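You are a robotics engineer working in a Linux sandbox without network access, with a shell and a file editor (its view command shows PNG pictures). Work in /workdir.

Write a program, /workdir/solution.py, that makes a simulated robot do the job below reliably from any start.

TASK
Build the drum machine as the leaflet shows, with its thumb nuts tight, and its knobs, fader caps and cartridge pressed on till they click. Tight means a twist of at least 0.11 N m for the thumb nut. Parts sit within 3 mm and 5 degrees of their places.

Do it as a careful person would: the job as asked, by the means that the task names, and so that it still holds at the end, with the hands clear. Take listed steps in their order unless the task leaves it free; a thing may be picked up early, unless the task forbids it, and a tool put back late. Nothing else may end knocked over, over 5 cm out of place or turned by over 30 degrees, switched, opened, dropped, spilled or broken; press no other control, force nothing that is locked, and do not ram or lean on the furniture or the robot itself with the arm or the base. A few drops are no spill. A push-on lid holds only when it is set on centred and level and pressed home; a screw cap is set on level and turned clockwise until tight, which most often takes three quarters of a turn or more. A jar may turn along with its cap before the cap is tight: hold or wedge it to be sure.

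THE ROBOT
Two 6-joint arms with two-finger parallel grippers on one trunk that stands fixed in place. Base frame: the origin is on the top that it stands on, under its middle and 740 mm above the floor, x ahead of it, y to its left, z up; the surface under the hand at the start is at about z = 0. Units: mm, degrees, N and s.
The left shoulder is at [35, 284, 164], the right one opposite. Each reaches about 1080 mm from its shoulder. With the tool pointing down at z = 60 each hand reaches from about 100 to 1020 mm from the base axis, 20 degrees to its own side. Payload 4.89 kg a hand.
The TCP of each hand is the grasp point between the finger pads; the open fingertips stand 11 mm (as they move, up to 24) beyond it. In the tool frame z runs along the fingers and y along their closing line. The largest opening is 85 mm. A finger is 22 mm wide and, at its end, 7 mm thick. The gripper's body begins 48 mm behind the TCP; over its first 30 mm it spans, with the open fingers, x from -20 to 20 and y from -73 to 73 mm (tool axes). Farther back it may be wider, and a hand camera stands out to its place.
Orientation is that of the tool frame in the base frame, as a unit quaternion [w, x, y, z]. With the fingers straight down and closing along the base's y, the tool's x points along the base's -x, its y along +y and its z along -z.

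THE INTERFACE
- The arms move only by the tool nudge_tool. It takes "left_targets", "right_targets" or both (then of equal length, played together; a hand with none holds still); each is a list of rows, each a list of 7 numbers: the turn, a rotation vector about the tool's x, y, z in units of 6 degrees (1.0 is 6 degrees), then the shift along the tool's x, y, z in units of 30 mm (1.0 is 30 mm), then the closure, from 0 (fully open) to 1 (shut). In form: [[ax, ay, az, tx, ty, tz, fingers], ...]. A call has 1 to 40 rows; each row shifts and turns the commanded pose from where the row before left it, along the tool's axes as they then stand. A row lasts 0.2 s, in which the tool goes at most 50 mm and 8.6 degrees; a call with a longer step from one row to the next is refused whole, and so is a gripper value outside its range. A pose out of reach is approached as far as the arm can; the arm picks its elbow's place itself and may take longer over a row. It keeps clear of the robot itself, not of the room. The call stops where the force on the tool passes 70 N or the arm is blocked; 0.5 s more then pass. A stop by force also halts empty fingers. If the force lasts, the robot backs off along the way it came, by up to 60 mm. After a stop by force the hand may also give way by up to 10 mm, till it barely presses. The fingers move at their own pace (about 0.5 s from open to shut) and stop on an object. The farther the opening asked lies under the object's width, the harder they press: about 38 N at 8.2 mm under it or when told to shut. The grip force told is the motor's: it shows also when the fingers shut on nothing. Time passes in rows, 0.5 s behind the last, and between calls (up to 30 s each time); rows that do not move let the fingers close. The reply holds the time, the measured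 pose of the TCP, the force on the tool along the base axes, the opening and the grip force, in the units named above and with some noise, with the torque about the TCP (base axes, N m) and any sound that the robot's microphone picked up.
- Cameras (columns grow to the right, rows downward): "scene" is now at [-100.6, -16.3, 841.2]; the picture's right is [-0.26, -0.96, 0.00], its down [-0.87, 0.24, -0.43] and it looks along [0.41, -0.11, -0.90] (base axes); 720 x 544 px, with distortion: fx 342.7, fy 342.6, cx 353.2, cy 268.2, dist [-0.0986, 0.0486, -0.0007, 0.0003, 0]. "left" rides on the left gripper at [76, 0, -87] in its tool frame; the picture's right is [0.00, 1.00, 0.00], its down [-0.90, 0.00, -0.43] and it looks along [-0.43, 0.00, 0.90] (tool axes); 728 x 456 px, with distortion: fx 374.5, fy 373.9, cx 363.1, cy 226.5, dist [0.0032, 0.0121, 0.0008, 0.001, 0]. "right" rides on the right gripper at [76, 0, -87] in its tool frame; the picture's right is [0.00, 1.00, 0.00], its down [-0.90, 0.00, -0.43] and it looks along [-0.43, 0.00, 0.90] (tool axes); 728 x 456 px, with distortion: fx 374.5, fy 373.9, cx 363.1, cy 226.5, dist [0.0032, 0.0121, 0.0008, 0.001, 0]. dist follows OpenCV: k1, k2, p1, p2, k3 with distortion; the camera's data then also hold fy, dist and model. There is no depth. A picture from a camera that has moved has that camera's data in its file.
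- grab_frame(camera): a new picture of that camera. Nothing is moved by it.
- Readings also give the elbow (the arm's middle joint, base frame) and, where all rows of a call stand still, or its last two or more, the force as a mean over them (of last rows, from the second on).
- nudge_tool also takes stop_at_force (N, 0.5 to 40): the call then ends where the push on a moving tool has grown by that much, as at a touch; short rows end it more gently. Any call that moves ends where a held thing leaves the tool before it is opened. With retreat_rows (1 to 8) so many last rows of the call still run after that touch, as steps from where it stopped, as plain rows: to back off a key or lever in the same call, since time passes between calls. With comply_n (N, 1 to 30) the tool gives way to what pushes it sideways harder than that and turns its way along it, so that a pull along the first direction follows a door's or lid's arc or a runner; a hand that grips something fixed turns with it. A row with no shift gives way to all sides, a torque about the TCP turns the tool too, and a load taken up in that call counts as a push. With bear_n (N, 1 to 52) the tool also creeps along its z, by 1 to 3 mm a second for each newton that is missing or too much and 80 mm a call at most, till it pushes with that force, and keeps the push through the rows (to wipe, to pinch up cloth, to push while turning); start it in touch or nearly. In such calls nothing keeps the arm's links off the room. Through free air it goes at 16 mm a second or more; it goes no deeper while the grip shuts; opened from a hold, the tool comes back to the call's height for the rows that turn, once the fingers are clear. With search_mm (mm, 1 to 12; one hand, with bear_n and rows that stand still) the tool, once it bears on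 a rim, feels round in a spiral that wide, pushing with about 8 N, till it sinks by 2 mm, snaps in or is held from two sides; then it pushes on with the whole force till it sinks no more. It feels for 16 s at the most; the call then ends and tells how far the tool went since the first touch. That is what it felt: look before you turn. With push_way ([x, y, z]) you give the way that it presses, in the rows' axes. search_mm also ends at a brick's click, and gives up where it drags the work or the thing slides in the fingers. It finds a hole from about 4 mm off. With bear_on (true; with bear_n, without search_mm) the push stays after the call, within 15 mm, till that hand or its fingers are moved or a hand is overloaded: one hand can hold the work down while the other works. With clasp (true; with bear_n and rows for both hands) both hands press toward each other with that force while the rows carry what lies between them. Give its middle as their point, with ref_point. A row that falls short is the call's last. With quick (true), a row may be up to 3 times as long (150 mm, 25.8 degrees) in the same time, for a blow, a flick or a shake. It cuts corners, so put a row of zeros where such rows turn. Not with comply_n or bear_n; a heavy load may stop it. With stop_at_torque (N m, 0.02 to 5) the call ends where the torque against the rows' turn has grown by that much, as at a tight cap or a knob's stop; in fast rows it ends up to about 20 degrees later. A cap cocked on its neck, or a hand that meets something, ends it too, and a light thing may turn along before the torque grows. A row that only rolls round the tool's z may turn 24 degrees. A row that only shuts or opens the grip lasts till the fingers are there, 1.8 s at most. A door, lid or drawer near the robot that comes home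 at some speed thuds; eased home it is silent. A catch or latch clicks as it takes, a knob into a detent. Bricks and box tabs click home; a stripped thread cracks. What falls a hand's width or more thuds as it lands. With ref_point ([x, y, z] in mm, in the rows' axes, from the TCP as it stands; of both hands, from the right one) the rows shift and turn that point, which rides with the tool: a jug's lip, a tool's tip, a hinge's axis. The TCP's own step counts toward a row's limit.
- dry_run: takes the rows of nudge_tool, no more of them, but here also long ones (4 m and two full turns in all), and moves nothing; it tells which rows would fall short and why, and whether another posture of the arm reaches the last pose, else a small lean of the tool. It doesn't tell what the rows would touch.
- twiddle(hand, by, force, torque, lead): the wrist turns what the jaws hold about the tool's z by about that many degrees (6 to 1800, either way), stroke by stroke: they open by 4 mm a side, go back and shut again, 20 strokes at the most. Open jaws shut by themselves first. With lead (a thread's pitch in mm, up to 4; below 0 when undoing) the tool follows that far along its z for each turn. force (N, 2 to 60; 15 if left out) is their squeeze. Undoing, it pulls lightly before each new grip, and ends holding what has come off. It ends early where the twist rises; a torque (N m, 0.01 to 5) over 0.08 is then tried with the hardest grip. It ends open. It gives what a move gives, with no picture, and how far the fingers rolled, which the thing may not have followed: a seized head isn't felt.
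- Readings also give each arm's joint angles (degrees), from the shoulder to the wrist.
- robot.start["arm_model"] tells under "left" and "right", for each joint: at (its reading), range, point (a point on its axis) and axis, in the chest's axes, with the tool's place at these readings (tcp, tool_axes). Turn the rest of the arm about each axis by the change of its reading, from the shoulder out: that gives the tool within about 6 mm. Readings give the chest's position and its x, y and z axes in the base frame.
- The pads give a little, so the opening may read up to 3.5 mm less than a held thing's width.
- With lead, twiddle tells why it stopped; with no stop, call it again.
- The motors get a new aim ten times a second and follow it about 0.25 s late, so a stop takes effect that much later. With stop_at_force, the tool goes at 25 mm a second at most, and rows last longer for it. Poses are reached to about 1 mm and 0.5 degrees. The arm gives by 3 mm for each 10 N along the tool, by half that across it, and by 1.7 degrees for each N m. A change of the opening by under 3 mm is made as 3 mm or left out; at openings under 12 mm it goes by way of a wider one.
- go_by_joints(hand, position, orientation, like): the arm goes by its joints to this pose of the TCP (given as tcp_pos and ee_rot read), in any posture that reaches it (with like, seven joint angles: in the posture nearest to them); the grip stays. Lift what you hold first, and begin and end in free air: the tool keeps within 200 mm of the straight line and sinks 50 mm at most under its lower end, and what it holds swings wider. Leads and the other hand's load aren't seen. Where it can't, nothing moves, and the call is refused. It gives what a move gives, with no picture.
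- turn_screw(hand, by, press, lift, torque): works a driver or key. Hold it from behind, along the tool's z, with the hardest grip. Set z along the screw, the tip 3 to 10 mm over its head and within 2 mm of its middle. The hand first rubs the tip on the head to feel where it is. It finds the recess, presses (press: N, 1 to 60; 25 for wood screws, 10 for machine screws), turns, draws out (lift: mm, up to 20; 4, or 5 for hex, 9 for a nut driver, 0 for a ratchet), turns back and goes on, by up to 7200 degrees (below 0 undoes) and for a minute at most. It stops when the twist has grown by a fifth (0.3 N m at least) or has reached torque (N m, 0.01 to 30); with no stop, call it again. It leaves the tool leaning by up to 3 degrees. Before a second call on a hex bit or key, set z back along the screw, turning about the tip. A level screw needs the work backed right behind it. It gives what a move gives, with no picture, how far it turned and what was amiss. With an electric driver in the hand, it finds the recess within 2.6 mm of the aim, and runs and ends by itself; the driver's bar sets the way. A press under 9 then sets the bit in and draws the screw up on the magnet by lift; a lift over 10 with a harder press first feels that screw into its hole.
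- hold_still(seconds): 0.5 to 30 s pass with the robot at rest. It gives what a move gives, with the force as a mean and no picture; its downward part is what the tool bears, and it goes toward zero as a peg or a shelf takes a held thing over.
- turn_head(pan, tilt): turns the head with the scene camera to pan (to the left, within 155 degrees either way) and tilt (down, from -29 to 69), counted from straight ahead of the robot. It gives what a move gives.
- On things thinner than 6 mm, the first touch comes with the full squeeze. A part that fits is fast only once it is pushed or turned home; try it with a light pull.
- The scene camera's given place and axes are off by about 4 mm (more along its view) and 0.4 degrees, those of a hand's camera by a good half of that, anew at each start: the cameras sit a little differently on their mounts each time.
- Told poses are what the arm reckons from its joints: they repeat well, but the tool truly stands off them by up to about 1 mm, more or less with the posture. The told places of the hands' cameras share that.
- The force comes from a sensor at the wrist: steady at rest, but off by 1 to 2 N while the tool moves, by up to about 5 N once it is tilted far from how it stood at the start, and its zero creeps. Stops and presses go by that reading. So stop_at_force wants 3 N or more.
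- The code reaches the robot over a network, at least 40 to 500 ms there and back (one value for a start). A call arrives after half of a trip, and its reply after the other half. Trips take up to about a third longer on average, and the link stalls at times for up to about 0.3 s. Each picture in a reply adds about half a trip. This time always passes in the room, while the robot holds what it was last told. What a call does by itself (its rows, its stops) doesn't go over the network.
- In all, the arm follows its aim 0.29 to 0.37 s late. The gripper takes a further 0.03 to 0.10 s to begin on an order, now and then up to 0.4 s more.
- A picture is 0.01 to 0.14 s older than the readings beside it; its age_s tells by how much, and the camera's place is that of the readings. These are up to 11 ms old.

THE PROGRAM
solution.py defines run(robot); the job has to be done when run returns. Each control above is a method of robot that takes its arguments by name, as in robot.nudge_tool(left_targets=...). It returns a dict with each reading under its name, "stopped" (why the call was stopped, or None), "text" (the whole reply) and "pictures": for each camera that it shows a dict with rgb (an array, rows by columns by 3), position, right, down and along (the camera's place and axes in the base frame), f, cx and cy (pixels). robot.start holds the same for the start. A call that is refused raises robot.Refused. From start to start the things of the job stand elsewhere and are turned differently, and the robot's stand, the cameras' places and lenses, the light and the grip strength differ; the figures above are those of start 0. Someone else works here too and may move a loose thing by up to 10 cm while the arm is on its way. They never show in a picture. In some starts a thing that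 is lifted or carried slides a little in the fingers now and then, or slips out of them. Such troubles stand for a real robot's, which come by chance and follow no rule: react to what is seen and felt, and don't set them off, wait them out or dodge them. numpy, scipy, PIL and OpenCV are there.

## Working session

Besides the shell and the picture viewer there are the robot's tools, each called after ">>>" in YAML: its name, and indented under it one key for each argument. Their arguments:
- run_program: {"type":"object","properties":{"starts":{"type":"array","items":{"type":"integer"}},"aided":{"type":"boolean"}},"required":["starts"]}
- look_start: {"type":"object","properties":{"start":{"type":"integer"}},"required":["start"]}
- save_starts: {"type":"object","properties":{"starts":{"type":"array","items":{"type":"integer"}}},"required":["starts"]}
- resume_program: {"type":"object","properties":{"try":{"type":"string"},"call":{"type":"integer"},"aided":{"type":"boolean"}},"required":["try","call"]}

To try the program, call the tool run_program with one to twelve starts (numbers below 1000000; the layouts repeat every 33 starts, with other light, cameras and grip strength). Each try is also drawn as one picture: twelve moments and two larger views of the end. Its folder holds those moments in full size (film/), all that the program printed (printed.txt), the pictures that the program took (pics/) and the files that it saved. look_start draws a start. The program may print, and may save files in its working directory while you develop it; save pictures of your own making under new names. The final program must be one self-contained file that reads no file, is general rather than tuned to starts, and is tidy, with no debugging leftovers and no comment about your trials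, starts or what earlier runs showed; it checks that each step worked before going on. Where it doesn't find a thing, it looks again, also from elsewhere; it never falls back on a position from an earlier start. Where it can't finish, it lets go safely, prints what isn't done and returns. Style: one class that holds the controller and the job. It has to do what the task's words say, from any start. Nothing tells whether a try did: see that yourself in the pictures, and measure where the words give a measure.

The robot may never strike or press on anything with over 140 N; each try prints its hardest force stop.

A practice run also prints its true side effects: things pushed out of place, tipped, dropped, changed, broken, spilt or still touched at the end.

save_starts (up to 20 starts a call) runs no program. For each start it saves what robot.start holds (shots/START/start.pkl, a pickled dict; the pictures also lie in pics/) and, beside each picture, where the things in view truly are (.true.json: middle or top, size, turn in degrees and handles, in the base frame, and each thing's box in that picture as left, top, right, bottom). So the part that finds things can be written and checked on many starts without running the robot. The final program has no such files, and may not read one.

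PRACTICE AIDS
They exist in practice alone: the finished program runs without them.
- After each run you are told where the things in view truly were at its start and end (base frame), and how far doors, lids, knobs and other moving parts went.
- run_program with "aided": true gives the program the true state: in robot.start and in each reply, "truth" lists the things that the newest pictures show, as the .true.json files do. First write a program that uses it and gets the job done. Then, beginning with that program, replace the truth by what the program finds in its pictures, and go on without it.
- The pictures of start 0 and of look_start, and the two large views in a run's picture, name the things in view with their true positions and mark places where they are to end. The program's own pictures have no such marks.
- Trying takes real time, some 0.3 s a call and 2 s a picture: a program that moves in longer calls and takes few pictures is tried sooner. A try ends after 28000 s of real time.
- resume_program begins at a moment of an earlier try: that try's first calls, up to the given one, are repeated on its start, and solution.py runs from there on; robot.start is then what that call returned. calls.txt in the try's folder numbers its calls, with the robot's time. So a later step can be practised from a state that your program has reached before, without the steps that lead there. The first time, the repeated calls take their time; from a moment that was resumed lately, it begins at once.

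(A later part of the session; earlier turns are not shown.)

```bash
cd /workdir; cat src/b_body.py src/c_see.py
```

```text
# ---------------------------------------------------------------- the robot's own bulk, as capsules

MAST = np.array([[30, 0, 0, -234, 0, 800, 15], [0, 0, 0, 0, 0, 25, 45]], float)
HAND_CAPSULES = np.array([[0, 0, -90, 0, 0, -150, 60], [0, 0, -170, 0, 0, -260, 48], [0, -60, -53, 0, 60, -53, 28],
                          [0, -42, 0, 0, 42, 0, 23], [91, -10, -98, 91, 10, -98, 14]], float)


def capsules(hand, joints):
    """The arm from the hand down to its base: rows of one end, the other end and the radius."""
    arm = arm_links(joints)
    out = np.empty((12, 7))
    out[:5, :6] = apply(arm.tool, HAND_CAPSULES[:, :6].reshape(-1, 3)).reshape(-1, 6)
    out[:5, 6] = HAND_CAPSULES[:, 6]
    out[5:] = [[*arm.centre, *(arm.centre - 96 * arm.link), 66],
               [*(arm.wrist - 30 * arm.side), *(arm.wrist + 134 * arm.side), 50],
               [*arm.bend, *arm.wrist, 50],
               [*arm.bend, *(arm.bend + 125 * arm.side), 82],
               [*(ARM_BASE + 138 * arm.side), *(arm.bend + 138 * arm.side), 80],
               [*ARM_BASE, *(ARM_BASE + 150 * arm.side), 62],
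               [*ARM_BASE[:2], 0, *ARM_BASE, 86]]
    return out if hand == "right" else out * [1, -1, 1, 1, -1, 1, 1]


def gap(first, second):
    """The least distance between two sets of capsules."""
    along = np.linspace(0, 1, 9)[:, None, None, None]
    offsets = first[:, None, :3] + along * (first[:, None, 3:6] - first[:, None, :3]) - second[:, :3]
    axes = second[:, 3:6] - second[:, :3]
    share = np.clip((offsets * axes).sum(-1) / (axes * axes).sum(-1), 0, 1)
    return (np.linalg.norm(offsets - share[..., None] * axes, axis=-1) - first[:, 6:] - second[:, 6]).min()


def own_clearance(hand, pose):
    """The room between the arm and the rest of its own side at this pose; below zero where it cannot go."""
    joints = arm_joints(hand, pose)
    if joints is None or (joints < JOINT_RANGE[:, 0]).any() or (joints > JOINT_RANGE[:, 1]).any():
        return -1000.0
    body = capsules("right", joints)
    return min(gap(body[:7], body[9:]), gap(body[:10], MAST))


def body_at(hand, poses):
    return np.vstack([capsules(hand, arm_joints(hand, pose)) for pose in poses])


def hand_blocks(opening):
    """The fingers and their links as convex blocks in the tool frame."""
    tip, inner = tip_reach(opening), opening / 2

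    def layer(half, near, far, z):
        return [(side * half, y, z) for side in (-1, 1) for y in (near, far)]

    blocks = [layer(11.3, inner, inner + 7.5, tip) + layer(11.3, inner, inner + 8, tip - 38),
              layer(8, inner + 5, inner + 12, tip - 11) + layer(14, inner + 1, inner + 19, tip - 42),
              layer(19.5, inner, inner + 18, tip - 45) + layer(15, inner + 20, inner + 33, tip - 55)
              + layer(19.5, 6, 72, -85)]
    return [np.array(block) * [1, side, 1] for block in blocks for side in (1, -1)]


# ---------------------------------------------------------------- pictures

MOUNT = shift(75.8, 0, -87.7) @ turn(y=-25.5) @ turn(z=90)


def told_pose(picture):
    left, _, right = np.linalg.svd(np.column_stack([picture["right"], picture["down"], picture["along"]]))
    pose = shift(*picture["position"])
    pose[:3, :3] = left @ right
    return pose


def make_view(picture, pose):
    lens = np.array([[picture["f"], 0, picture["cx"]], [0, picture["fy"], picture["cy"]], [0, 0, 1]])
    rgb = np.asarray(picture["rgb"], np.float32)
    return SimpleNamespace(rgb=rgb, pose=pose, lens=lens, dist=np.array(picture["dist"], float),
                           hidden=np.zeros(rgb.shape[:2], bool))


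def project(view, points):
    """The pixels of these points; those behind or far beside the camera land outside the picture."""
    local = (np.asarray(points, float) - view.pose[:3, 3]) @ view.pose[:3, :3]
    depth = np.maximum(local[..., 2], 1e-3)
    x, y = np.clip(local[..., 0] / depth, -2, 2), np.clip(local[..., 1] / depth, -2, 2)
    k1, k2, p1, p2, k3 = view.dist
    r2 = x * x + y * y
    gain = 1 + r2 * (k1 + r2 * (k2 + r2 * k3))
    bent = np.stack([x * gain + 2 * p1 * x * y + p2 * (r2 + 2 * x * x),
                     y * gain + 2 * p2 * x * y + p1 * (r2 + 2 * y * y)], -1)
    return bent * np.diag(view.lens)[:2] + view.lens[:2, 2]


def on_level(view, pixels, z):
    """Where the rays of these pixels meet the level z."""
    plain = cv2.undistortPoints(np.asarray(pixels, float).reshape(-1, 1, 2), view.lens, view.dist).reshape(-1, 2)
    rays = np.column_stack([plain, np.ones(len(plain))]) @ view.pose[:3, :3].T
    return view.pose[:3, 3] + rays * ((z - view.pose[2, 3]) / np.minimum(rays[:, 2:], -0.05))


def covered(view, blocks, margin=3):
    """The mask of the pixels that these convex blocks cover."""
    mask = np.zeros(view.hidden.shape, np.uint8)
    for block in blocks:
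        cv2.fillConvexPoly(mask, cv2.convexHull(np.round(project(view, block)).astype(np.int32)), 1)
    return cv2.dilate(mask, np.ones((2 * margin + 1, 2 * margin + 1), np.uint8)) > 0


def sample(image, pixels, outside=0):
    pixels = np.asarray(pixels, np.float32).reshape(len(pixels), -1, 2)
    return cv2.remap(np.asarray(image, np.float32), pixels[..., 0], pixels[..., 1], cv2.INTER_LINEAR,
                     borderValue=outside)


# ---------------------------------------------------------------- fitting edges
# An edge is a row of a point, its direction, and the side from which it is seen (zero: any).

def line_edges(start, end, count, side=(0, 0, 0)):
    start, end = np.array(start, float), np.array(end, float)
    points = start + (end - start) * np.linspace(0, 1, count + 2)[1:-1, None]
    return np.hstack([points, np.tile([*unit(end - start), *side], (count, 1))])


def ring_edges(x, y, z, radius, count, facing=0):
    angle = np.arange(count) * 2 * np.pi / count
    out = np.column_stack([np.cos(angle), np.sin(angle), np.zeros(count)])
    return np.hstack([[x, y, z] + radius * out, np.cross(UP, out), facing * out])


def frame_edges(x, y, z, half_x, half_y, facing=0, pitch=6.0):
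    """A rectangle; with facing 1 its sides count only from without, with -1 only from within."""
    corners = [np.array([x + a * half_x, y + b * half_y, z]) for a, b in ((-1, -1), (1, -1), (1, 1), (-1, 1))]
    return np.vstack([line_edges(a, b, max(1, int(np.linalg.norm(b - a) / pitch)), facing * np.cross(unit(b - a), UP))
                      for a, b in zip(corners, corners[1:] + corners[:1])])


def moved_edges(pose, edges):
    return np.hstack([apply(pose, edges[:, :3]), edges[:, 3:6] @ pose[:3, :3].T, edges[:, 6:] @ pose[:3, :3].T])


def edges_in_sight(view, edges, hidden):
    """Which edges can be seen, their pixels and their normals in the picture."""
    pixels = project(view, edges[:, :3])
    along = unit(project(view, edges[:, :3] + 0.1 * edges[:, 3:6]) - pixels)
    turned_to = (unit(view.pose[:3, 3] - edges[:, :3]) * edges[:, 6:]).sum(1)
    seen = ((turned_to > 0.02) | ~edges[:, 6:].any(1)) & (sample(hidden, pixels, 1)[:, 0] < 0.1)
    seen &= ((pixels > 6) & (pixels < np.array(hidden.shape[::-1]) - 7)).all(1)
    return seen, pixels[seen], along[seen] @ [[0, -1], [1, 0]]


def nearest_contrast(image, pixels, normals, reach):
    """How far along each normal the best edge lies, and whether there is one. In a one-channel image only falls count."""
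    steps = np.arange(-reach - 3, reach + 3.01, 0.5)
    line = pixels[:, None] + normals[:, None] * steps[:, None]
    across = (normals @ [[0, 1], [-1, 0]])[:, None]
    profile = sum(sample(image, line + k * across) for k in (-1.2, 0, 1.2)) / 3
    if image.ndim == 2:
        slope = -5 * gaussian_filter1d(profile, 1.3, axis=1, order=1)
    else:
        slope = np.linalg.norm(gaussian_filter1d(np.sqrt(profile + 8), 1.3, axis=1, order=1), axis=2)
    before, here, after = slope[:, 5:-7], slope[:, 6:-6], slope[:, 7:-5]
    merit = here * ((here >= before) & (here >= after)) * np.exp(-0.5 * (steps[6:-6] / reach) ** 2)
    rows, best = np.arange(len(pixels)), merit.argmax(1)
    a, b, c = before[rows, best], here[rows, best], after[rows, best]
    return steps[6:-6][best] + 0.25 * (a - c) / np.minimum(a - 2 * b + c, -1e-6), merit[rows, best] > 0.15


def nudged(pose, change):
    return pose @ shift(*change[:3]) @ turn(*change[3:6])


def outline(view, blocks, pose):
    """The edges of the silhouette of a body of convex blocks, with their normals outward."""
    pixels = [project(view, apply(pose, block)).astype(np.float32) for block in blocks]
    hulls = [cv2.convexHull(corners, clockwise=False, returnPoints=False)[:, 0] for corners in pixels]
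    rows = []
    for index, (block, corners, hull) in enumerate(zip(blocks, pixels, hulls)):
        others = [pixels[k][hulls[k]] for k in range(len(blocks)) if k != index]
        for a, b in zip(hull, np.roll(hull, -1)):
            count = min(int(np.linalg.norm(corners[b] - corners[a]) / 3) + 1, 30)
            for t in (np.arange(count) + 0.5) / count:
                spot = corners[a] + t * (corners[b] - corners[a])
                if all(cv2.pointPolygonTest(other, spot.tolist(), False) < 0 for other in others):
                    rows.append([*(block[a] + t * (block[b] - block[a])), *unit(block[b] - block[a]), 0, 0, 0])
    return np.array(rows).reshape(-1, 9)


def fit_edges(view, model, pose, spread, reaches=(8, 5, 3, 2, 2), hidden=None, paint=None):
    """Moves a model, within about spread (mm and degrees along its axes), till its edges lie on the picture's.

    The model is an array of edges or, with a paint (a map of one colour), a list of blocks whose outline is used.
    Gives the pose, and the share and the count of the edges in sight that were met."""
    hidden = view.hidden if hidden is None else hidden
    change = np.zeros(7)
    prior = np.diag(1 / np.square([*spread, 1e-3 if paint is None else 0.4]))
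    fit = SimpleNamespace(pose=pose, share=0.0, count=0)
    for reach in reaches:
        now = nudged(pose, change)
        edges = model if paint is None else outline(view, model, now)
        seen, pixels, normals = edges_in_sight(view, moved_edges(now, edges), hidden)
        if seen.sum() < 10:
            return SimpleNamespace(pose=pose, share=0.0, count=0)
        offsets, found = nearest_contrast(view.rgb if paint is None else paint, pixels, normals, reach)
        offsets -= change[6] - (0 if paint is None else 0.6)
        slopes = [((project(view, apply(nudged(pose, change[:6] + 0.01 * axis), edges[seen, :3])) - pixels)
                   * normals).sum(1) / 0.01 for axis in np.eye(6)]
        slopes, step = np.column_stack(slopes + [np.ones(len(pixels))]), np.zeros(7)
        for scale in (0.6, 0.4, 0.3, 0.25, 0.25, 0.25):
            weights = found / (1 + ((offsets - slopes @ step) / (scale * reach)) ** 2) ** 2
            step = np.linalg.solve(slopes.T @ (slopes * weights[:, None]) + prior,
                                   slopes.T @ (weights * offsets) - prior @ change)
        change = change + step
        good = found & (np.abs(offsets - slopes @ step) < 0.8)
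        fit = SimpleNamespace(pose=nudged(pose, change), share=good.mean(), count=good.sum())
    return fit


# ---------------------------------------------------------------- colours
# A tint is log(red / green) and log(blue / green), less the table's, so that light and cast drop out.

TINTS = {"red": (0.88, 0.17), "yellow": (0.05, -0.8), "green": (-0.9, -0.29), "blue": (-0.6, 0.8),
         "orange": (0.53, -0.69), "white": (-0.17, 0.28)}


def weigh_colours(view, wood=None):
    """Adds the maps of tint, light and bare table to a view. Gives the table's tint, sought near wood."""
    logs = np.log(cv2.GaussianBlur(view.rgb, (0, 0), 0.7) + 6)
    tint, light = logs[..., ::2] - logs[..., 1:2], logs.max(2)
    some = tint[::4, ::4][~view.hidden[::4, ::4]]
    if wood is None:
        counts, red, blue = np.histogram2d(*some.T, bins=20, range=[[-0.1, 0.5], [-0.75, -0.15]])
        row, column = np.unravel_index(cv2.GaussianBlur(counts, (3, 3), 0).argmax(), counts.shape)
        wood = np.array([red[row], blue[column]]) + 0.015
    for _ in range(3):
        near = some[np.linalg.norm(some - wood, axis=1) < 0.07]
        wood = np.median(near, 0) if len(near) > 1000 else wood
    view.tint = (tint - wood).astype(np.float32)
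    woody = (np.linalg.norm(cv2.blur(view.tint, (3, 3)), axis=2) < 0.13) & ~view.hidden
    usual = np.median(light[woody]) if woody.sum() > 5000 else np.median(light)
    weights = (woody & (light > usual - 0.7)).astype(np.float32)
    view.light = light - (cv2.blur(light * weights, (91, 91)) + 0.02 * usual) / (cv2.blur(weights, (91, 91)) + 0.02)
    view.table = woody & (view.light > -0.6)
    view.paints = {}
    return wood


def paint_of(view, colour):
    """A map that is about 1 on this colour and about 0 on the table."""
    if colour not in view.paints:
        aim = np.array(TINTS["white" if colour == "black" else colour], np.float32)
        along, beside = view.tint @ aim / (aim @ aim), np.abs(view.tint @ (aim[::-1] * [1, -1])) / (aim @ aim)
        if colour == "black":
            paint = np.minimum(0.6 * -view.light + 0.35 * np.clip(along, 0, 1), 0.3 - 1.5 * view.light)
            paint -= 3 * np.maximum(np.linalg.norm(view.tint, axis=2) - 0.5, 0)
        else:
            paint = along - beside
        if colour == "yellow":
            paint = np.maximum(paint, np.minimum(2 * view.light - 0.5, 1.5 - 5 * view.tint[..., 1]))
        paint = np.clip(paint, 0, 1.2).astype(np.float32)
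        if colour == "orange":
            paint *= np.clip(2.0 + 2.0 * view.light, 0, 1)
            whole = np.zeros_like(paint)
            for contour in cv2.findContours((paint > 0.55).astype(np.uint8), cv2.RETR_EXTERNAL, cv2.CHAIN_APPROX_NONE)[0]:
                cv2.fillConvexPoly(whole, cv2.convexHull(contour), 0.8)
            paint = np.maximum(paint, whole)
        view.paints[colour] = paint
    return view.paints[colour]


def blobs(view, colour):
    """The patches of one colour: their middle, hull, area and how much of their border is bare table."""
    mask = cv2.morphologyEx(((paint_of(view, colour) > 0.42) & ~view.hidden).astype(np.uint8), cv2.MORPH_OPEN,
                            np.ones((3, 3), np.uint8))
    found = []
    for contour in cv2.findContours(mask, cv2.RETR_EXTERNAL, cv2.CHAIN_APPROX_NONE)[0]:
        hull = cv2.convexHull(contour)
        moments = cv2.moments(hull)
        if not 50 < moments["m00"] < 40000:
            continue
        middle = np.array([moments["m10"], moments["m01"]]) / moments["m00"]
        rim = contour[:, 0] + 5 * unit(contour[:, 0] - middle)
        found.append(SimpleNamespace(middle=middle, hull=hull[:, 0].astype(float), area=moments["m00"],
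                                     bare=sample(view.table, rim).mean(), cut=sample(view.hidden, rim, 1).mean()))
    return found
```

```bash
cd /workdir; cat src/d_kit.py src/e_room.py
```

```text
# ---------------------------------------------------------------- the kit
# Case and panel share a frame: x along the long side, y to the back, z up from the underside.

COLOURS = ("red", "yellow", "green", "blue")
COLUMNS = (-92.0, -48.0, -4.0, 40.0)
WELL_ROWS = (-11.0, -55.0)
POT_ROW = 50.0
STUDS = ((-130.0, 70.0), (130.0, -70.0), (130.0, 70.0), (-130.0, -70.0))
LEVERS = ((75.0, -45.0), (103.0, -20.0))
SOCKET = (84.0, 50.0)
BOARD, PANEL_SEAT, PANEL_THICKNESS = 14.0, 34.0, 3.0


def block(half_x, half_y, bottom, top, x=0.0, y=0.0):
    return np.array([(x + a * half_x, y + b * half_y, z) for z in (bottom, top) for a in (-1, 1) for b in (-1, 1)])


def drum(radius, bottom, top, x=0.0, y=0.0, count=24):
    return np.vstack([ring_edges(x, y, z, radius, count)[:, :3] for z in (bottom, top)])


CASE_EDGES = np.vstack(
    [ring_edges(x, y, BOARD, 9, 12) for x in COLUMNS for y in WELL_ROWS]
    + [frame_edges(x, y, 18.8, 16.5, 16.5) for x in COLUMNS for y in WELL_ROWS]
    + [frame_edges(-26, -33, 18.8, 87, 43)]
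    + [frame_edges(x, POT_ROW, z, 8, 8, facing, 5) for x in COLUMNS for z, facing in ((14.4, 1), (27.7, -1))]
    + [frame_edges(x, -32, 27.6, 5, 32) for x, _ in LEVERS]
    + [line_edges((-140, side * 84.6, 33.8), (140, side * 84.6, 33.8), 28, (0, -side, 0)) for side in (-1, 1)]
    + [line_edges((side * 154.7, -80, 32.8), (side * 154.7, 80, 32.8), 16, (-side, 0, 0)) for side in (-1, 1)])
PANEL_EDGES = np.vstack(
    [ring_edges(x, POT_ROW, PANEL_THICKNESS, 16, 24) for x in COLUMNS]
    + [frame_edges(x, 10, PANEL_THICKNESS, 18, 2) for x in COLUMNS]
    + [frame_edges(x, y, PANEL_THICKNESS, 15.1, 15.1, 1) for x in COLUMNS for y in WELL_ROWS]
    + [ring_edges(x, y, PANEL_THICKNESS, 3.25, 8, 1) for x, y in STUDS]
    + [frame_edges(x, -32, PANEL_THICKNESS, 2.6, 25.5, 1) for x, _ in LEVERS]
    + [frame_edges(*SOCKET, PANEL_THICKNESS, 22.1, 6.1, 1), frame_edges(0, 0, PANEL_THICKNESS, 145, 85, -1, 10)])

# Each part as convex blocks about its own axis, and the ways in which it can rest.
SHAPES = {"pad": [block(16, 16, 0, 5.3), np.vstack([block(14, 14, 5, 27.2), block(12.6, 12.6, 6, 30)])],
          "knob": [drum(10.5, 0, 2), np.vstack([drum(9.5, 2, 3)[:24], drum(8.6, 17, 18)[24:]])],
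          "nut": [drum(9.8, 6.8, 15), drum(5.5, 0, 6.8)],
          "cap": [np.vstack([block(12, 7, 0, 10.4), block(9, 6, 11, 16.6)])],
          "cartridge": [block(20, 5.9, 0, 42)]}
STANDING = np.eye(4)
CAP_LYING = shift(y=8, z=7) @ turn(x=90)
IN_HOLDER = shift(z=4.3)
AS_LAID_OUT = {"pad": [STANDING], "knob": [STANDING], "nut": [STANDING], "cap": [CAP_LYING, STANDING],
               "cartridge": [IN_HOLDER]}
YAW_PERIOD = {"pad": 90, "knob": 1, "nut": 1, "cap": 360, "cartridge": 180}
KINDS_OF = {"red": ("pad", "knob"), "yellow": ("pad", "knob", "nut"), "green": ("pad", "knob"),
            "blue": ("pad", "knob"), "black": ("cap",), "orange": ("cartridge",)}
COMPASS = ring_edges(0, 0, 0, 1, 20)[:, :2]


# ---------------------------------------------------------------- finding things in a view

def find_unit(view, edges, height):
    """The case or the panel, from two of its four coloured marks at this height; or None."""
    marks = []
    for x, colour in zip(COLUMNS, COLOURS):
        for blob in blobs(view, colour):
            spot = on_level(view, blob.middle, height)[0]
            width = np.ptp(on_level(view, blob.hull, height)[:, :2] @ COMPASS.T, axis=0)
            if blob.bare < 0.5 and 10 < width.min() and width.max() < 44:
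                marks.append((x, spot))
    best = None
    for (x, spot), (other_x, other) in itertools.combinations(marks, 2):
        way = other - spot
        if x == other_x or abs(np.linalg.norm(way) - (other_x - x)) > 6:
            continue
        guess = flat(*spot[:2], np.degrees(np.arctan2(way[1], way[0]))) @ shift(-x, -POT_ROW)
        if best is not None and apart(guess, best.pose)[0] < 15 and apart(guess, best.pose)[1] < 8:
            continue
        fit = fit_edges(view, edges, guess, [5, 5, 1.5, 0.2, 0.2, 3], (9, 6, 4, 3, 2, 2))
        if fit.share > 0.6 and fit.count > (120 if best is None else best.count):
            best = fit
    return best


def visible_blocks(kind, rest):
    blocks = [apply(rest, piece) for piece in SHAPES[kind]]
    return [np.maximum(piece, [-99, -99, 15]) for piece in blocks] if rest is IN_HOLDER else blocks


def match_part(view, blob, kind, colour, rest, floor=0.0):
    """The pose in which a part of this kind, resting so, explains the blob best; or None."""
    blocks = visible_blocks(kind, rest)
    corners = np.vstack(blocks)
    spot = on_level(view, blob.middle, floor + corners[:, 2].min() + np.ptp(corners[:, 2]) / 2)[0]
    scale = view.lens[0, 0] / np.linalg.norm(spot - view.pose[:3, 3])
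    period = YAW_PERIOD[kind] if lean(rest) < 30 else 360
    guesses = [flat(*spot[:2], yaw, floor) for yaw in range(0, period, 10)]
    misses = ((blob.hull @ COMPASS.T).max(0) + 1.2
              - (project(view, [apply(guess, corners) for guess in guesses]) @ COMPASS.T).max(1))
    slides = misses @ COMPASS / 10
    errors = np.sqrt(np.mean((misses - slides @ COMPASS.T) ** 2, axis=1))
    best, tipping = None, 3.0 if rest is IN_HOLDER else 0.01
    for index in range(len(guesses)):
        if errors[index] > min(errors[index - 1], errors[(index + 1) % len(errors)], 1.0 + 1.8 * scale):
            continue
        here, there = on_level(view, [blob.middle, blob.middle + slides[index]], spot[2])
        fit = fit_edges(view, blocks, shift(*(there - here)) @ guesses[index], [3, 3, 0.01, tipping, 0.01, 10],
                        (4, 3, 2, 2), paint=paint_of(view, colour))
        merit = fit.share - 0.15 * errors[index] / (1 + scale)
        if fit.share > 0.5 and (best is None or merit > best.merit):
            best = SimpleNamespace(kind=kind, colour=colour, pose=fit.pose @ rest, merit=merit, scale=scale)
    return best


def has_bore(view, pose):
    """Whether the middle of this part's top is much darker than the ring around it."""
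    middle = sample(view.light, project(view, apply(pose, ring_edges(0, 0, 15, 1, 6)[:, :3]))).mean()
    return middle < np.median(sample(view.light, project(view, apply(pose, ring_edges(0, 0, 15, 6, 12)[:, :3])))) - 0.3


def find_parts(view):
    """The loose parts that stand or lie on the bare table in a view."""
    parts = []
    for colour, kinds in KINDS_OF.items():
        for blob in blobs(view, colour):
            if blob.cut > 0.1 or blob.bare < {"orange": 0.0, "black": 0.6}.get(colour, 0.35):
                continue
            matches = [match_part(view, blob, kind, colour, rest) for kind in kinds for rest in AS_LAID_OUT[kind]]
            matches = [match for match in matches if match is not None]
            if any(match.kind == "nut" and has_bore(view, match.pose) for match in matches):
                matches = [match for match in matches if match.kind == "nut"]
            else:
                matches = [match for match in matches if match.kind != "nut"]
            if matches:
                parts.append(max(matches, key=lambda match: match.merit))
    return parts


# ---------------------------------------------------------------- the room, as a map of heights

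CELL, MAP_CORNER, MAP_SIZE = 2.0, np.array([-160.0, -1100.0]), (880, 480)
MAP_POINTS = np.dstack([*np.meshgrid(MAP_CORNER[0] + CELL * np.arange(MAP_SIZE[1]),
                                     MAP_CORNER[1] + CELL * np.arange(MAP_SIZE[0])), np.zeros(MAP_SIZE)])
HANDLES = [block(6, 34, 0, 36, x) for x in (-131, 131)]
PANEL_BLOCKS = [block(145, 85, 0, PANEL_THICKNESS)] + HANDLES
CASE_BLOCKS = ([block(155, 85, 0, 34)] + [drum(3, 34, 50, x, y, 8) for x, y in STUDS + tuple((x, POT_ROW) for x in COLUMNS)]
               + [block(1.5, 4, 34, 49, x, y) for x, y in LEVERS])
HOLDER_BLOCK = block(40, 27, -5, 12)


def cells(points):
    return (np.asarray(points)[..., :2] - MAP_CORNER) / CELL


def bare_table(view):
    """The cells of the map that this view shows as bare table."""
    pixels = project(view, MAP_POINTS[::2, ::2])
    sure = cv2.erode(view.table.astype(np.uint8), np.ones((3, 3), np.uint8))
    return cv2.resize(sample(sure, pixels), MAP_SIZE[::-1], interpolation=cv2.INTER_NEAREST) > 0.9


def stamp(heights, blocks):
    for corners in blocks:
        mask = np.zeros(MAP_SIZE, np.uint8)
        cv2.fillConvexPoly(mask, cv2.convexHull(np.round(cells(corners) * 16).astype(np.int32)), 1, shift=4)
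        heights[mask > 0] = np.maximum(heights[mask > 0], corners[:, 2].max())
    return heights


def spread_out(heights, margin):
    size = 2 * int(margin / CELL) + 1
    return cv2.dilate(heights, cv2.getStructuringElement(cv2.MORPH_ELLIPSE, (size, size)))


def map_room(bare, blocks):
    """Heights with a narrow and a wide margin. What is neither table nor known may rise steeply away from the robot."""
    x, y = MAP_POINTS[..., 0], MAP_POINTS[..., 1]
    known = bare | (x < 130) | (np.hypot(x - ARM_BASE[0], np.abs(y) + ARM_BASE[1]) < 130)
    unknown = cv2.morphologyEx((~known).astype(np.uint8), cv2.MORPH_OPEN, np.ones((19, 19), np.uint8)) > 0
    run = x - np.maximum.accumulate(np.where(unknown, -1e3, x), axis=1)
    heights = stamp(np.where(unknown, np.minimum(10 + 1.7 * run, 280), 0).astype(np.float32), blocks)
    return SimpleNamespace(tight=spread_out(heights, 2), wide=spread_out(heights, 8), bare=bare)


def filled(blocks, count=5):
    """Points along all the edges and diagonals of these blocks."""
    along = np.linspace(0, 1, count)[:, None]
    return np.unique(np.vstack([a + along * (b - a) for corners in blocks
                                for a, b in itertools.combinations(corners, 2)]).round(1), axis=0)


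@functools.cache
def hand_points(opening):
    body = [drum(42, z, z - 20, count=16) for z in (-75, -115, -155, -195, -235)] + [drum(55, -270, -300, count=16)]
    return np.vstack([filled(hand_blocks(opening) + [block(25, 24, -118, -72, 80)])] + body)


def crowding(room, points):
    """The cost of bringing these points down to where they are."""
    spots, z = cells(points)[:, None], points[:, 2]
    tight, wide = sample(room.tight, spots, 280)[:, 0], sample(room.wide, spots, 280)[:, 0]
    return 6 * max(0.0, (tight - z).max()) + 0.5 * max(0.0, (wide + 6 * (z > 25) - z).max())


# ---------------------------------------------------------------- ways through the air

PARKS = {hand: [as_right(hand, arm_links([pan, -25, 65, 40, 90, pan]).tool) for pan in (25, -10, 55, -45)]
         for hand in HANDS}
PARKED_BODIES = {hand: [body_at(hand, [pose]) for pose in PARKS[hand]] for hand in HANDS}


def other_hand(hand):
    return HANDS[1 - HANDS.index(hand)]


def reach_cost(hand, poses, margin):
    """The cost of these poses for the arm, with the other one parked as best it can be."""
    own = min(own_clearance(hand, pose) for pose in poses)
    if own < margin:
        return np.inf
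    body = body_at(hand, poses)
    other = max(gap(body, parked) for parked in PARKED_BODIES[other_hand(hand)])
    return max(0.0, 25 - own) + max(0.0, 20 - other) if other >= margin else np.inf


def way_through_air(hand, start, goal, room, opening):
    """Poses from start to goal: straight if that is clear, else swung about the arm's base, else higher."""
    swung = route(hand, start, goal)
    if swung is None:
        return [goal]
    along = np.linspace(0, 1, len(swung) + 1)[1:]
    straight = start[:3, 3] + along[:, None] * (goal[:3, 3] - start[:3, 3])
    best = None
    for rise, swing in itertools.product((0, 70), (0, 0.5, 1, 1.5)):
        poses = [shift(*(1 - swing) * (point - pose[:3, 3])) @ raised(pose, rise * min(1, 4 * np.sin(np.pi * t)))
                 for pose, point, t in zip(swung, straight, along)]
        cost = max((3 * max(0, 15 - own_clearance(hand, pose)) + crowding(room, apply(raised(pose, -35), hand_points(opening)))
                    for pose in poses[:-1]), default=0)
        if best is None or cost < best[0] - 3:
            best = cost, poses
        if cost < 3:
            break
    return best[1]


# ---------------------------------------------------------------- grips
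# For each kind: its width across each axis it can be taken by, the height of the point to hold, how far the
# fingertips go past that point, and how near they may come to the part's foot.

GRIPS = {"pad": SimpleNamespace(widths={0: 28, 1: 28}, middle=24, past=6, foot=13, period=90),
         "knob": SimpleNamespace(widths={0: 18}, middle=11, past=6.5, foot=3.5, period=20),
         "nut": SimpleNamespace(widths={0: 20}, middle=11, past=6, foot=3, period=20),
         "cap": SimpleNamespace(widths={0: 24, 1: 14}, middle=7, past=4, foot=2.5, period=180),
         "cartridge": SimpleNamespace(widths={1: 12}, middle=33, past=9, foot=22, period=180)}


def alike(kind, pose):
    """The poses in which a part of this kind looks the same."""
    return [pose @ turn(z=yaw) for yaw in range(0, 360, GRIPS[kind].period)]


def nearest_alike(kind, pose, other):
    if kind in ("knob", "nut"):
        return pose @ turn(z=heading(inverse(pose) @ other))
    return min(alike(kind, pose), key=lambda twin: apart(twin, other)[1])


def upright_grips(kind):
    """The ways to hold a standing part: the tool's pose in its frame, the width there and the tool's tilt."""
    rule = GRIPS[kind]
    for tilt in (0, -12, 12, -24, 24, -36):
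        angle = np.radians(abs(tilt))
        past = min(rule.past, (rule.middle - rule.foot - 11 * np.sin(angle)) / np.cos(angle))
        for axis, width in list(rule.widths.items())[:1 if kind == "pad" else 2]:
            for yaw in range(0, 360, rule.period):
                pose = (flat(0, 0, yaw + 90 * (1 - axis), rule.middle) @ DOWN @ turn(y=tilt)
                        @ shift(z=past - tip_reach(width)))
                yield SimpleNamespace(pose=pose, width=width, tilt=tilt)
```

```bash
cd /workdir; cat dev.py lib1.py; cat t5.py t7.py; cat solution.py | tail -60
```

```text
import glob,pickle,sys,time
for f in sorted(glob.glob('/workdir/src/[a-g]_*.py')): exec(compile(open(f).read(),f,'exec'))
from geo import tile
np.set_printoptions(suppress=True,precision=2,linewidth=150)
def hview(e,fix=np.zeros(6)):
    (tag,rd),c,r=e;p=r['pictures'][c];tool=told_pose(p)@inverse(MOUNT);tool[:3,3]=rd[c+'_tcp_pos']
    v=make_view(p,nudged(tool@MOUNT,fix));v.tool=tool;v.hidden=covered(v,[apply(tool,b) for b in hand_blocks(rd[c+'_width'])]);return v
def draw(v,E=None,pose=None,zoom=1,pts=None,hid=None):
    im=cv2.resize((255*(v.rgb/255)**.75).astype(np.uint8),None,fx=zoom,fy=zoom,interpolation=cv2.INTER_CUBIC)
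    if E is not None:
        s,px,n=edges_in_sight(v,moved_edges(pose,E),v.hidden if hid is None else hid);o,f=nearest_contrast(v.rgb,px,n,2)
        for u,g in zip((px+.5)*zoom-.5,f&(abs(o)<.7)): cv2.circle(im,(int(u[0]*16),int(u[1]*16)),16,(0,255,255) if g else (255,0,255),-1,cv2.LINE_AA,4)
    if pts is not None:
        for u in (pts+.5)*zoom-.5: cv2.circle(im,(int(u[0]*16),int(u[1]*16)),10,(255,0,255),-1,cv2.LINE_AA,4)
    return im
def ld(n): return pickle.load(open(glob.glob(f'/workdir/runs/{n}_*/pics.pkl')[0],'rb'))
def six(T): return np.r_[T[:3,3],rotvec(turn(z=-heading(T))@T)[:2],heading(T)]
from scipy.optimize import least_squares
def refine(model,d0,views,poses,spread=[3,3,2,.5,.5,1],reaches=(4,3,2,2),pr=.05):
    keys=list(d0);nk=len(keys);x=np.r_[list(d0.values()),np.zeros(6*len(views))].astype(float);x0=x.copy()
    for reach in reaches:
        E=model(dict(zip(keys,x)));obs=[]
        for i,v in enumerate(views):
            s,px,n=edges_in_sight(v,moved_edges(nudged(poses[i],x[nk+6*i:nk+6*i+6]),E),v.hidden);o,f=nearest_contrast(v.rgb,px,n,reach);obs.append((np.flatnonzero(s)[f],(px+n*o[:,None])[f],n[f]))
        def g(x):
            E=model(dict(zip(keys,x)))
            return np.concatenate([((project(v,apply(nudged(poses[i],x[nk+6*i:nk+6*i+6]),E[s,:3]))-q)*n).sum(1) for i,(v,(s,q,n)) in enumerate(zip(views,obs))]+[(x-x0)[:nk]*pr,x[nk:]/np.tile(spread,len(views))])
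        r=g(x);J=np.stack([(g(x+1e-4*e)-r)/1e-4 for e in np.eye(len(x))],1)
        for k in range(6):
            r=g(x);w=1/(1+(r/(reach*.25))**2);w[-len(x):]=1;x=x-np.linalg.solve(J.T@(J*w[:,None]),J.T@(w*r))
    print({k:round(float(v),2) for k,v in zip(keys,x)},np.median(abs(r)))
    return dict(zip(keys,x)),[nudged(p,x[nk+6*i:nk+6*i+6]) for i,p in enumerate(poses)]
import json
SURVEYS={int(p.split('start')[1].split('/')[0]):p for p in sorted(glob.glob('/workdir/runs/01[12]_*/pics.pkl'))}
def truth(k): return json.load(open(f'/workdir/shots/{k%33}/pics/000_scene.true.json'))['things']
def refine_sil(model,d0,views,pose,colour,spread=[1,1,.4,.01,.01,3],pr=.2,reaches=(6,4,3,2,2),lean_=0.01):
    keys=list(d0);nk=len(keys);x=np.r_[list(d0.values()),-.6,np.zeros(6),np.zeros(6*len(views))].astype(float);x0=x.copy()
    PO=lambda x,i:nudged(nudged(pose,x[nk+1:nk+7]),x[nk+7+6*i:nk+13+6*i])
    for reach in reaches:
        B=model(dict(zip(keys,x)));obs=[]
        D=[np.vstack(model(dict(zip(keys,x[:nk]+1e-3*e))))-np.vstack(B) for e in np.eye(nk)];A=np.vstack(B)
        for i,v in enumerate(views):
            E=outline(v,B,PO(x,i));s,px,n=edges_in_sight(v,moved_edges(PO(x,i),E),v.hidden);o,f=nearest_contrast(paint_of(v,colour),px,n,reach)
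            E=E[s][f];rel=A[None]-E[:,None,:3];al=(rel*E[:,None,3:6]).sum(2);on=np.linalg.norm(rel-al[...,None]*E[:,None,3:6],axis=2)<1e-5
            ia=np.where(on&(al<0),al,-1e9).argmax(1);ib=np.where(on&(al>=0),al,1e9).argmin(1);r=np.arange(len(E));t=(-al[r,ia]/(al[r,ib]-al[r,ia]))[:,None]
            obs.append((ia,ib,t,(px+n*o[:,None])[f],n[f]))
        def g(x):
            A=np.vstack(model(dict(zip(keys,x))))
            return np.concatenate([((project(v,apply(PO(x,i),A[ia]*(1-t)+A[ib]*t))-q)*n).sum(1)+x[nk] for i,(v,(ia,ib,t,q,n)) in enumerate(zip(views,obs))]+[(x-x0)[:nk]*(pr if reach<5 else 9),(x-x0)[nk:nk+7]/[.3,9,9,.01,lean_,.01,20],x[nk+7:]/np.tile(spread,len(views))])
        r=g(x);J=np.stack([(g(x+1e-4*e)-r)/1e-4 for e in np.eye(len(x))],1)
        for k in range(6):
            r=g(x);w=1/(1+(r/(reach*.3))**2);w[-len(x):]=1;x=x-np.linalg.solve(J.T@(J*w[:,None]),J.T@(w*r))
    print({k:round(float(v),2) for k,v in zip(keys,x)},x[nk:nk+7],np.median(abs(r)).round(2),x[nk+7:].reshape(-1,6)[:,2])
    out=[]
    for i,v in enumerate(views):
        B=model(dict(zip(keys,x)));px=project(v,apply(PO(x,i),outline(v,B,PO(x,i))[:,:3]));c=px.mean(0).astype(int);r=int(abs(px-c).max()+6)
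        out.append(cv2.resize(draw(v,zoom=3,pts=px)[max(0,c[1]-r)*3:(c[1]+r)*3,max(0,c[0]-r)*3:(c[0]+r)*3],(200,200),interpolation=cv2.INTER_AREA))
    return out
import pickle,re
class X:
    def __init__(s,robot):
        s.r=robot; s.last=robot.start; s.w={h:(85 if s.last[h+'_gripper_force']<5 else 0) if s.last[h+'_width']>80 or s.last[h+'_gripper_force']>5 else s.last[h+'_width'] for h in HANDS}; s.pics=[]
        s.aim={h:s.tool(h) for h in HANDS}
    def tool(s,h):
        q=s.last[h+'_ee_rot'];T=shift(*s.last[h+'_tcp_pos']);T[:3,:3]=Rotation.from_quat(q[1:]+q[:1]).as_matrix();return T
    def move(s,h,poses,w=None,step=40,angle=8,still=1,say=None,**k):
        if w is not None: s.w[h]=w
        rows=rows_along(s.aim[h],poses,s.w[h],step,angle);rows+=[[0]*6+[float(np.clip(1-s.w[h]/85,0,1))]]*still
        for i in range(0,len(rows),40): s.last=s.r.nudge_tool(**{h+'_targets':rows[i:i+40]},**k)
        if poses: s.aim[h]=poses[-1]
        if s.last['stopped'] or apart(s.aim[h],s.tool(h))[0]>3 or 'bear_n' in k: s.aim[h]=s.tool(h)
        if say is not None or s.last['stopped']: s.say(h,say)
        return s.last
    def say(s,h,t):
        r=s.last;known=[a+b for a in HANDS for b in ('_tcp_pos','_ee_rot','_wrist_force','_moment','_width','_gripper_force','_joint angles','_elbow'," joints allow a turn about the tool's z of")]+['stopped','text','clock','chest position','chest axes','head pan, tilt','truth','pictures']
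        print(t,r[h+'_tcp_pos'],'F',r[h+'_wrist_force'],'M',r[h+'_moment'],'w',r[h+'_width'],r[h+'_gripper_force'],(r['stopped'] or '')[:60],{k:v for k,v in r.items() if k not in known and not k.startswith('stopped in') and 'mean force' not in k} or '',r.get(h+'_mean force',''))
    def go(s,h,T,**k): return s.move(h,route(h,s.aim[h],T),**k)
    def grab(s,c,tag=''):
        r=s.r.grab_frame(camera=c); s.pics.append(((tag,s.last),c,r)); return r
    def save(s): pickle.dump(s.pics,open('pics.pkl','wb'))
from dev import *
for k,p in SURVEYS.items():
    T=truth(k);wood={};found=[];t0=time.time();U=''
    for i,e in enumerate(pickle.load(open(p,'rb'))):
        v=hview(e);wood[e[1]]=weigh_colours(v,wood.get(e[1]))
        for n,E,z in (('C',CASE_EDGES,24),('P',PANEL_EDGES,3)):
            f=find_unit(v,E,z)
            if f: U+=' %s%d(%.0f %.0f %.0f|%.2f)'%(n,i,*six(f.pose)[[0,1,5]],f.share)
        found+=[(i,q) for q in find_parts(v)]
    print(k,'%.1fs'%(time.time()-t0),U)
    G=[]
    for i,q in found:
        for g in G:
            if np.linalg.norm(g[0].pose[:2,3]-q.pose[:2,3])<22: g.append(q);break
        else: G.append([q])
    miss=[t['name'] for t in T if t['size'][0]<100 and not any(np.linalg.norm(g[0].pose[:2,3]-t['centre'][:2])<8 and all(q.kind in t['name'] for q in g) for g in G)]
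    print('   miss',miss,'n',len(G),'extra',['%s%s(%.0f %.0f %s)'%(g[0].colour[0],'/'.join({q.kind for q in g}),*g[0].pose[:2,3],' '.join('%.2f%s'%(q.merit,'L%.0f'%heading(q.pose) if lean(q.pose)>30 else '') for q in g)) for g in G if not any(np.linalg.norm(g[0].pose[:2,3]-t['centre'][:2])<8 for t in T)])
from dev import *
L=[]
for k in (0,12,5,19):
    bare=np.zeros(MAP_SIZE,bool);B=[];t0=time.time()
    for e in pickle.load(open(SURVEYS[k],'rb')):
        v=hview(e);weigh_colours(v);bare|=bare_table(v)
        for q in find_parts(v): B+=[apply(q.pose,b) for b in SHAPES[q.kind]+([HOLDER_BLOCK] if q.kind=='cartridge' else [])]
    T=truth(k);c=T[0];B+=[apply(flat(*c['centre'][:2],c['yaw']),b) for b in CASE_BLOCKS]
    c=[t for t in T if 'panel' in t['name']][0];B+=[apply(flat(*c['centre'][:2],c['yaw']),b) for b in PANEL_BLOCKS]
    t1=time.time();bare|=spread_out(stamp(np.zeros(MAP_SIZE,np.float32),B),10)>0;room=map_room(bare,B);print(t1-t0,time.time()-t1)
    im=cv2.applyColorMap((np.sqrt(room.tight/280)*255).astype(np.uint8),cv2.COLORMAP_JET)[...,::-1]
    L.append(cv2.resize(np.ascontiguousarray(im.transpose(1,0,2)[::-1,::-1]),None,fx=.7,fy=.7,interpolation=cv2.INTER_AREA))
tile(L,2,'view/a.png')
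print((flat(0,0,0)@DOWN@turn(y=20))[:3,:3])
    joints = arm_joints(hand, pose)
    if joints is None or (joints < JOINT_RANGE[:, 0]).any() or (joints > JOINT_RANGE[:, 1]).any():
        return -1000.0
    body = capsules("right", joints)
    return min(gap(body[:7], body[9:]), gap(body[:10], MAST))


def body_at(hand, poses):
    return np.vstack([capsules(hand, arm_joints(hand, pose)) for pose in poses])


def hand_blocks(opening):
    """The fingers and their links as convex blocks in the tool frame."""
    tip, inner = tip_reach(opening), opening / 2

    def layer(half, near, far, z):
        return [(side * half, y, z) for side in (-1, 1) for y in (near, far)]

    blocks = [layer(11.3, inner, inner + 7.5, tip) + layer(11.3, inner, inner + 8, tip - 38),
              layer(8, inner + 5, inner + 12, tip - 11) + layer(14, inner + 1, inner + 19, tip - 42),
              layer(19.5, inner, inner + 18, tip - 45) + layer(15, inner + 20, inner + 33, tip - 55)
              + layer(19.5, 6, 72, -85)]
    return [np.array(block) * [1, side, 1] for block in blocks for side in (1, -1)]
import pickle,re
class X:
    def __init__(s,robot):
        s.r=robot; s.last=robot.start; s.w={h:(85 if s.last[h+'_gripper_force']<5 else 0) if s.last[h+'_width']>80 or s.last[h+'_gripper_force']>5 else s.last[h+'_width'] for h in HANDS}; s.pics=[]
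        s.aim={h:s.tool(h) for h in HANDS}
    def tool(s,h):
        q=s.last[h+'_ee_rot'];T=shift(*s.last[h+'_tcp_pos']);T[:3,:3]=Rotation.from_quat(q[1:]+q[:1]).as_matrix();return T
    def move(s,h,poses,w=None,step=40,angle=8,still=1,say=None,**k):
        if w is not None: s.w[h]=w
        rows=rows_along(s.aim[h],poses,s.w[h],step,angle);rows+=[[0]*6+[float(np.clip(1-s.w[h]/85,0,1))]]*still
        for i in range(0,len(rows),40): s.last=s.r.nudge_tool(**{h+'_targets':rows[i:i+40]},**k)
        if poses: s.aim[h]=poses[-1]
        if s.last['stopped'] or apart(s.aim[h],s.tool(h))[0]>3 or 'bear_n' in k: s.aim[h]=s.tool(h)
        if say is not None or s.last['stopped']: s.say(h,say)
        return s.last
    def say(s,h,t):
        r=s.last;known=[a+b for a in HANDS for b in ('_tcp_pos','_ee_rot','_wrist_force','_moment','_width','_gripper_force','_joint angles','_elbow'," joints allow a turn about the tool's z of")]+['stopped','text','clock','chest position','chest axes','head pan, tilt','truth','pictures']
        print(t,r[h+'_tcp_pos'],'F',r[h+'_wrist_force'],'M',r[h+'_moment'],'w',r[h+'_width'],r[h+'_gripper_force'],(r['stopped'] or '')[:60],{k:v for k,v in r.items() if k not in known and not k.startswith('stopped in') and 'mean force' not in k} or '',r.get(h+'_mean force',''))
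    def go(s,h,T,**k): return s.move(h,route(h,s.aim[h],T),**k)
    def grab(s,c,tag=''):
        r=s.r.grab_frame(camera=c); s.pics.append(((tag,s.last),c,r)); return r
    def save(s): pickle.dump(s.pics,open('pics.pkl','wb'))
def run(robot):
    x=X(robot)
    park={h:as_right(h,arm_links([25,-25,65,40,90,25]).tool) for h in HANDS}
    for h in ('left','right'):
        A=x.aim[h].copy();A[0,3]=min(A[0,3],420);A[2,3]=380
        x.move(h,[A],w=0)
        if h=='left': x.go(h,park[h],say='park')
    for h,L in (('right',((400,-270,0),(330,-560,-90),(250,-190,180))),('left',((400,140,0),(250,150,180)))):
        for a,b,c in L:
            G=flat(a,b,c,330)@DOWN
            x.go(h,G,still=2,angle=8)
            if apart(G,x.tool(h))[0]>3: x.say(h,'SHORT')
            x.grab(h,'survey')
        if h=='right': x.go(h,park[h])
    x.save()
```

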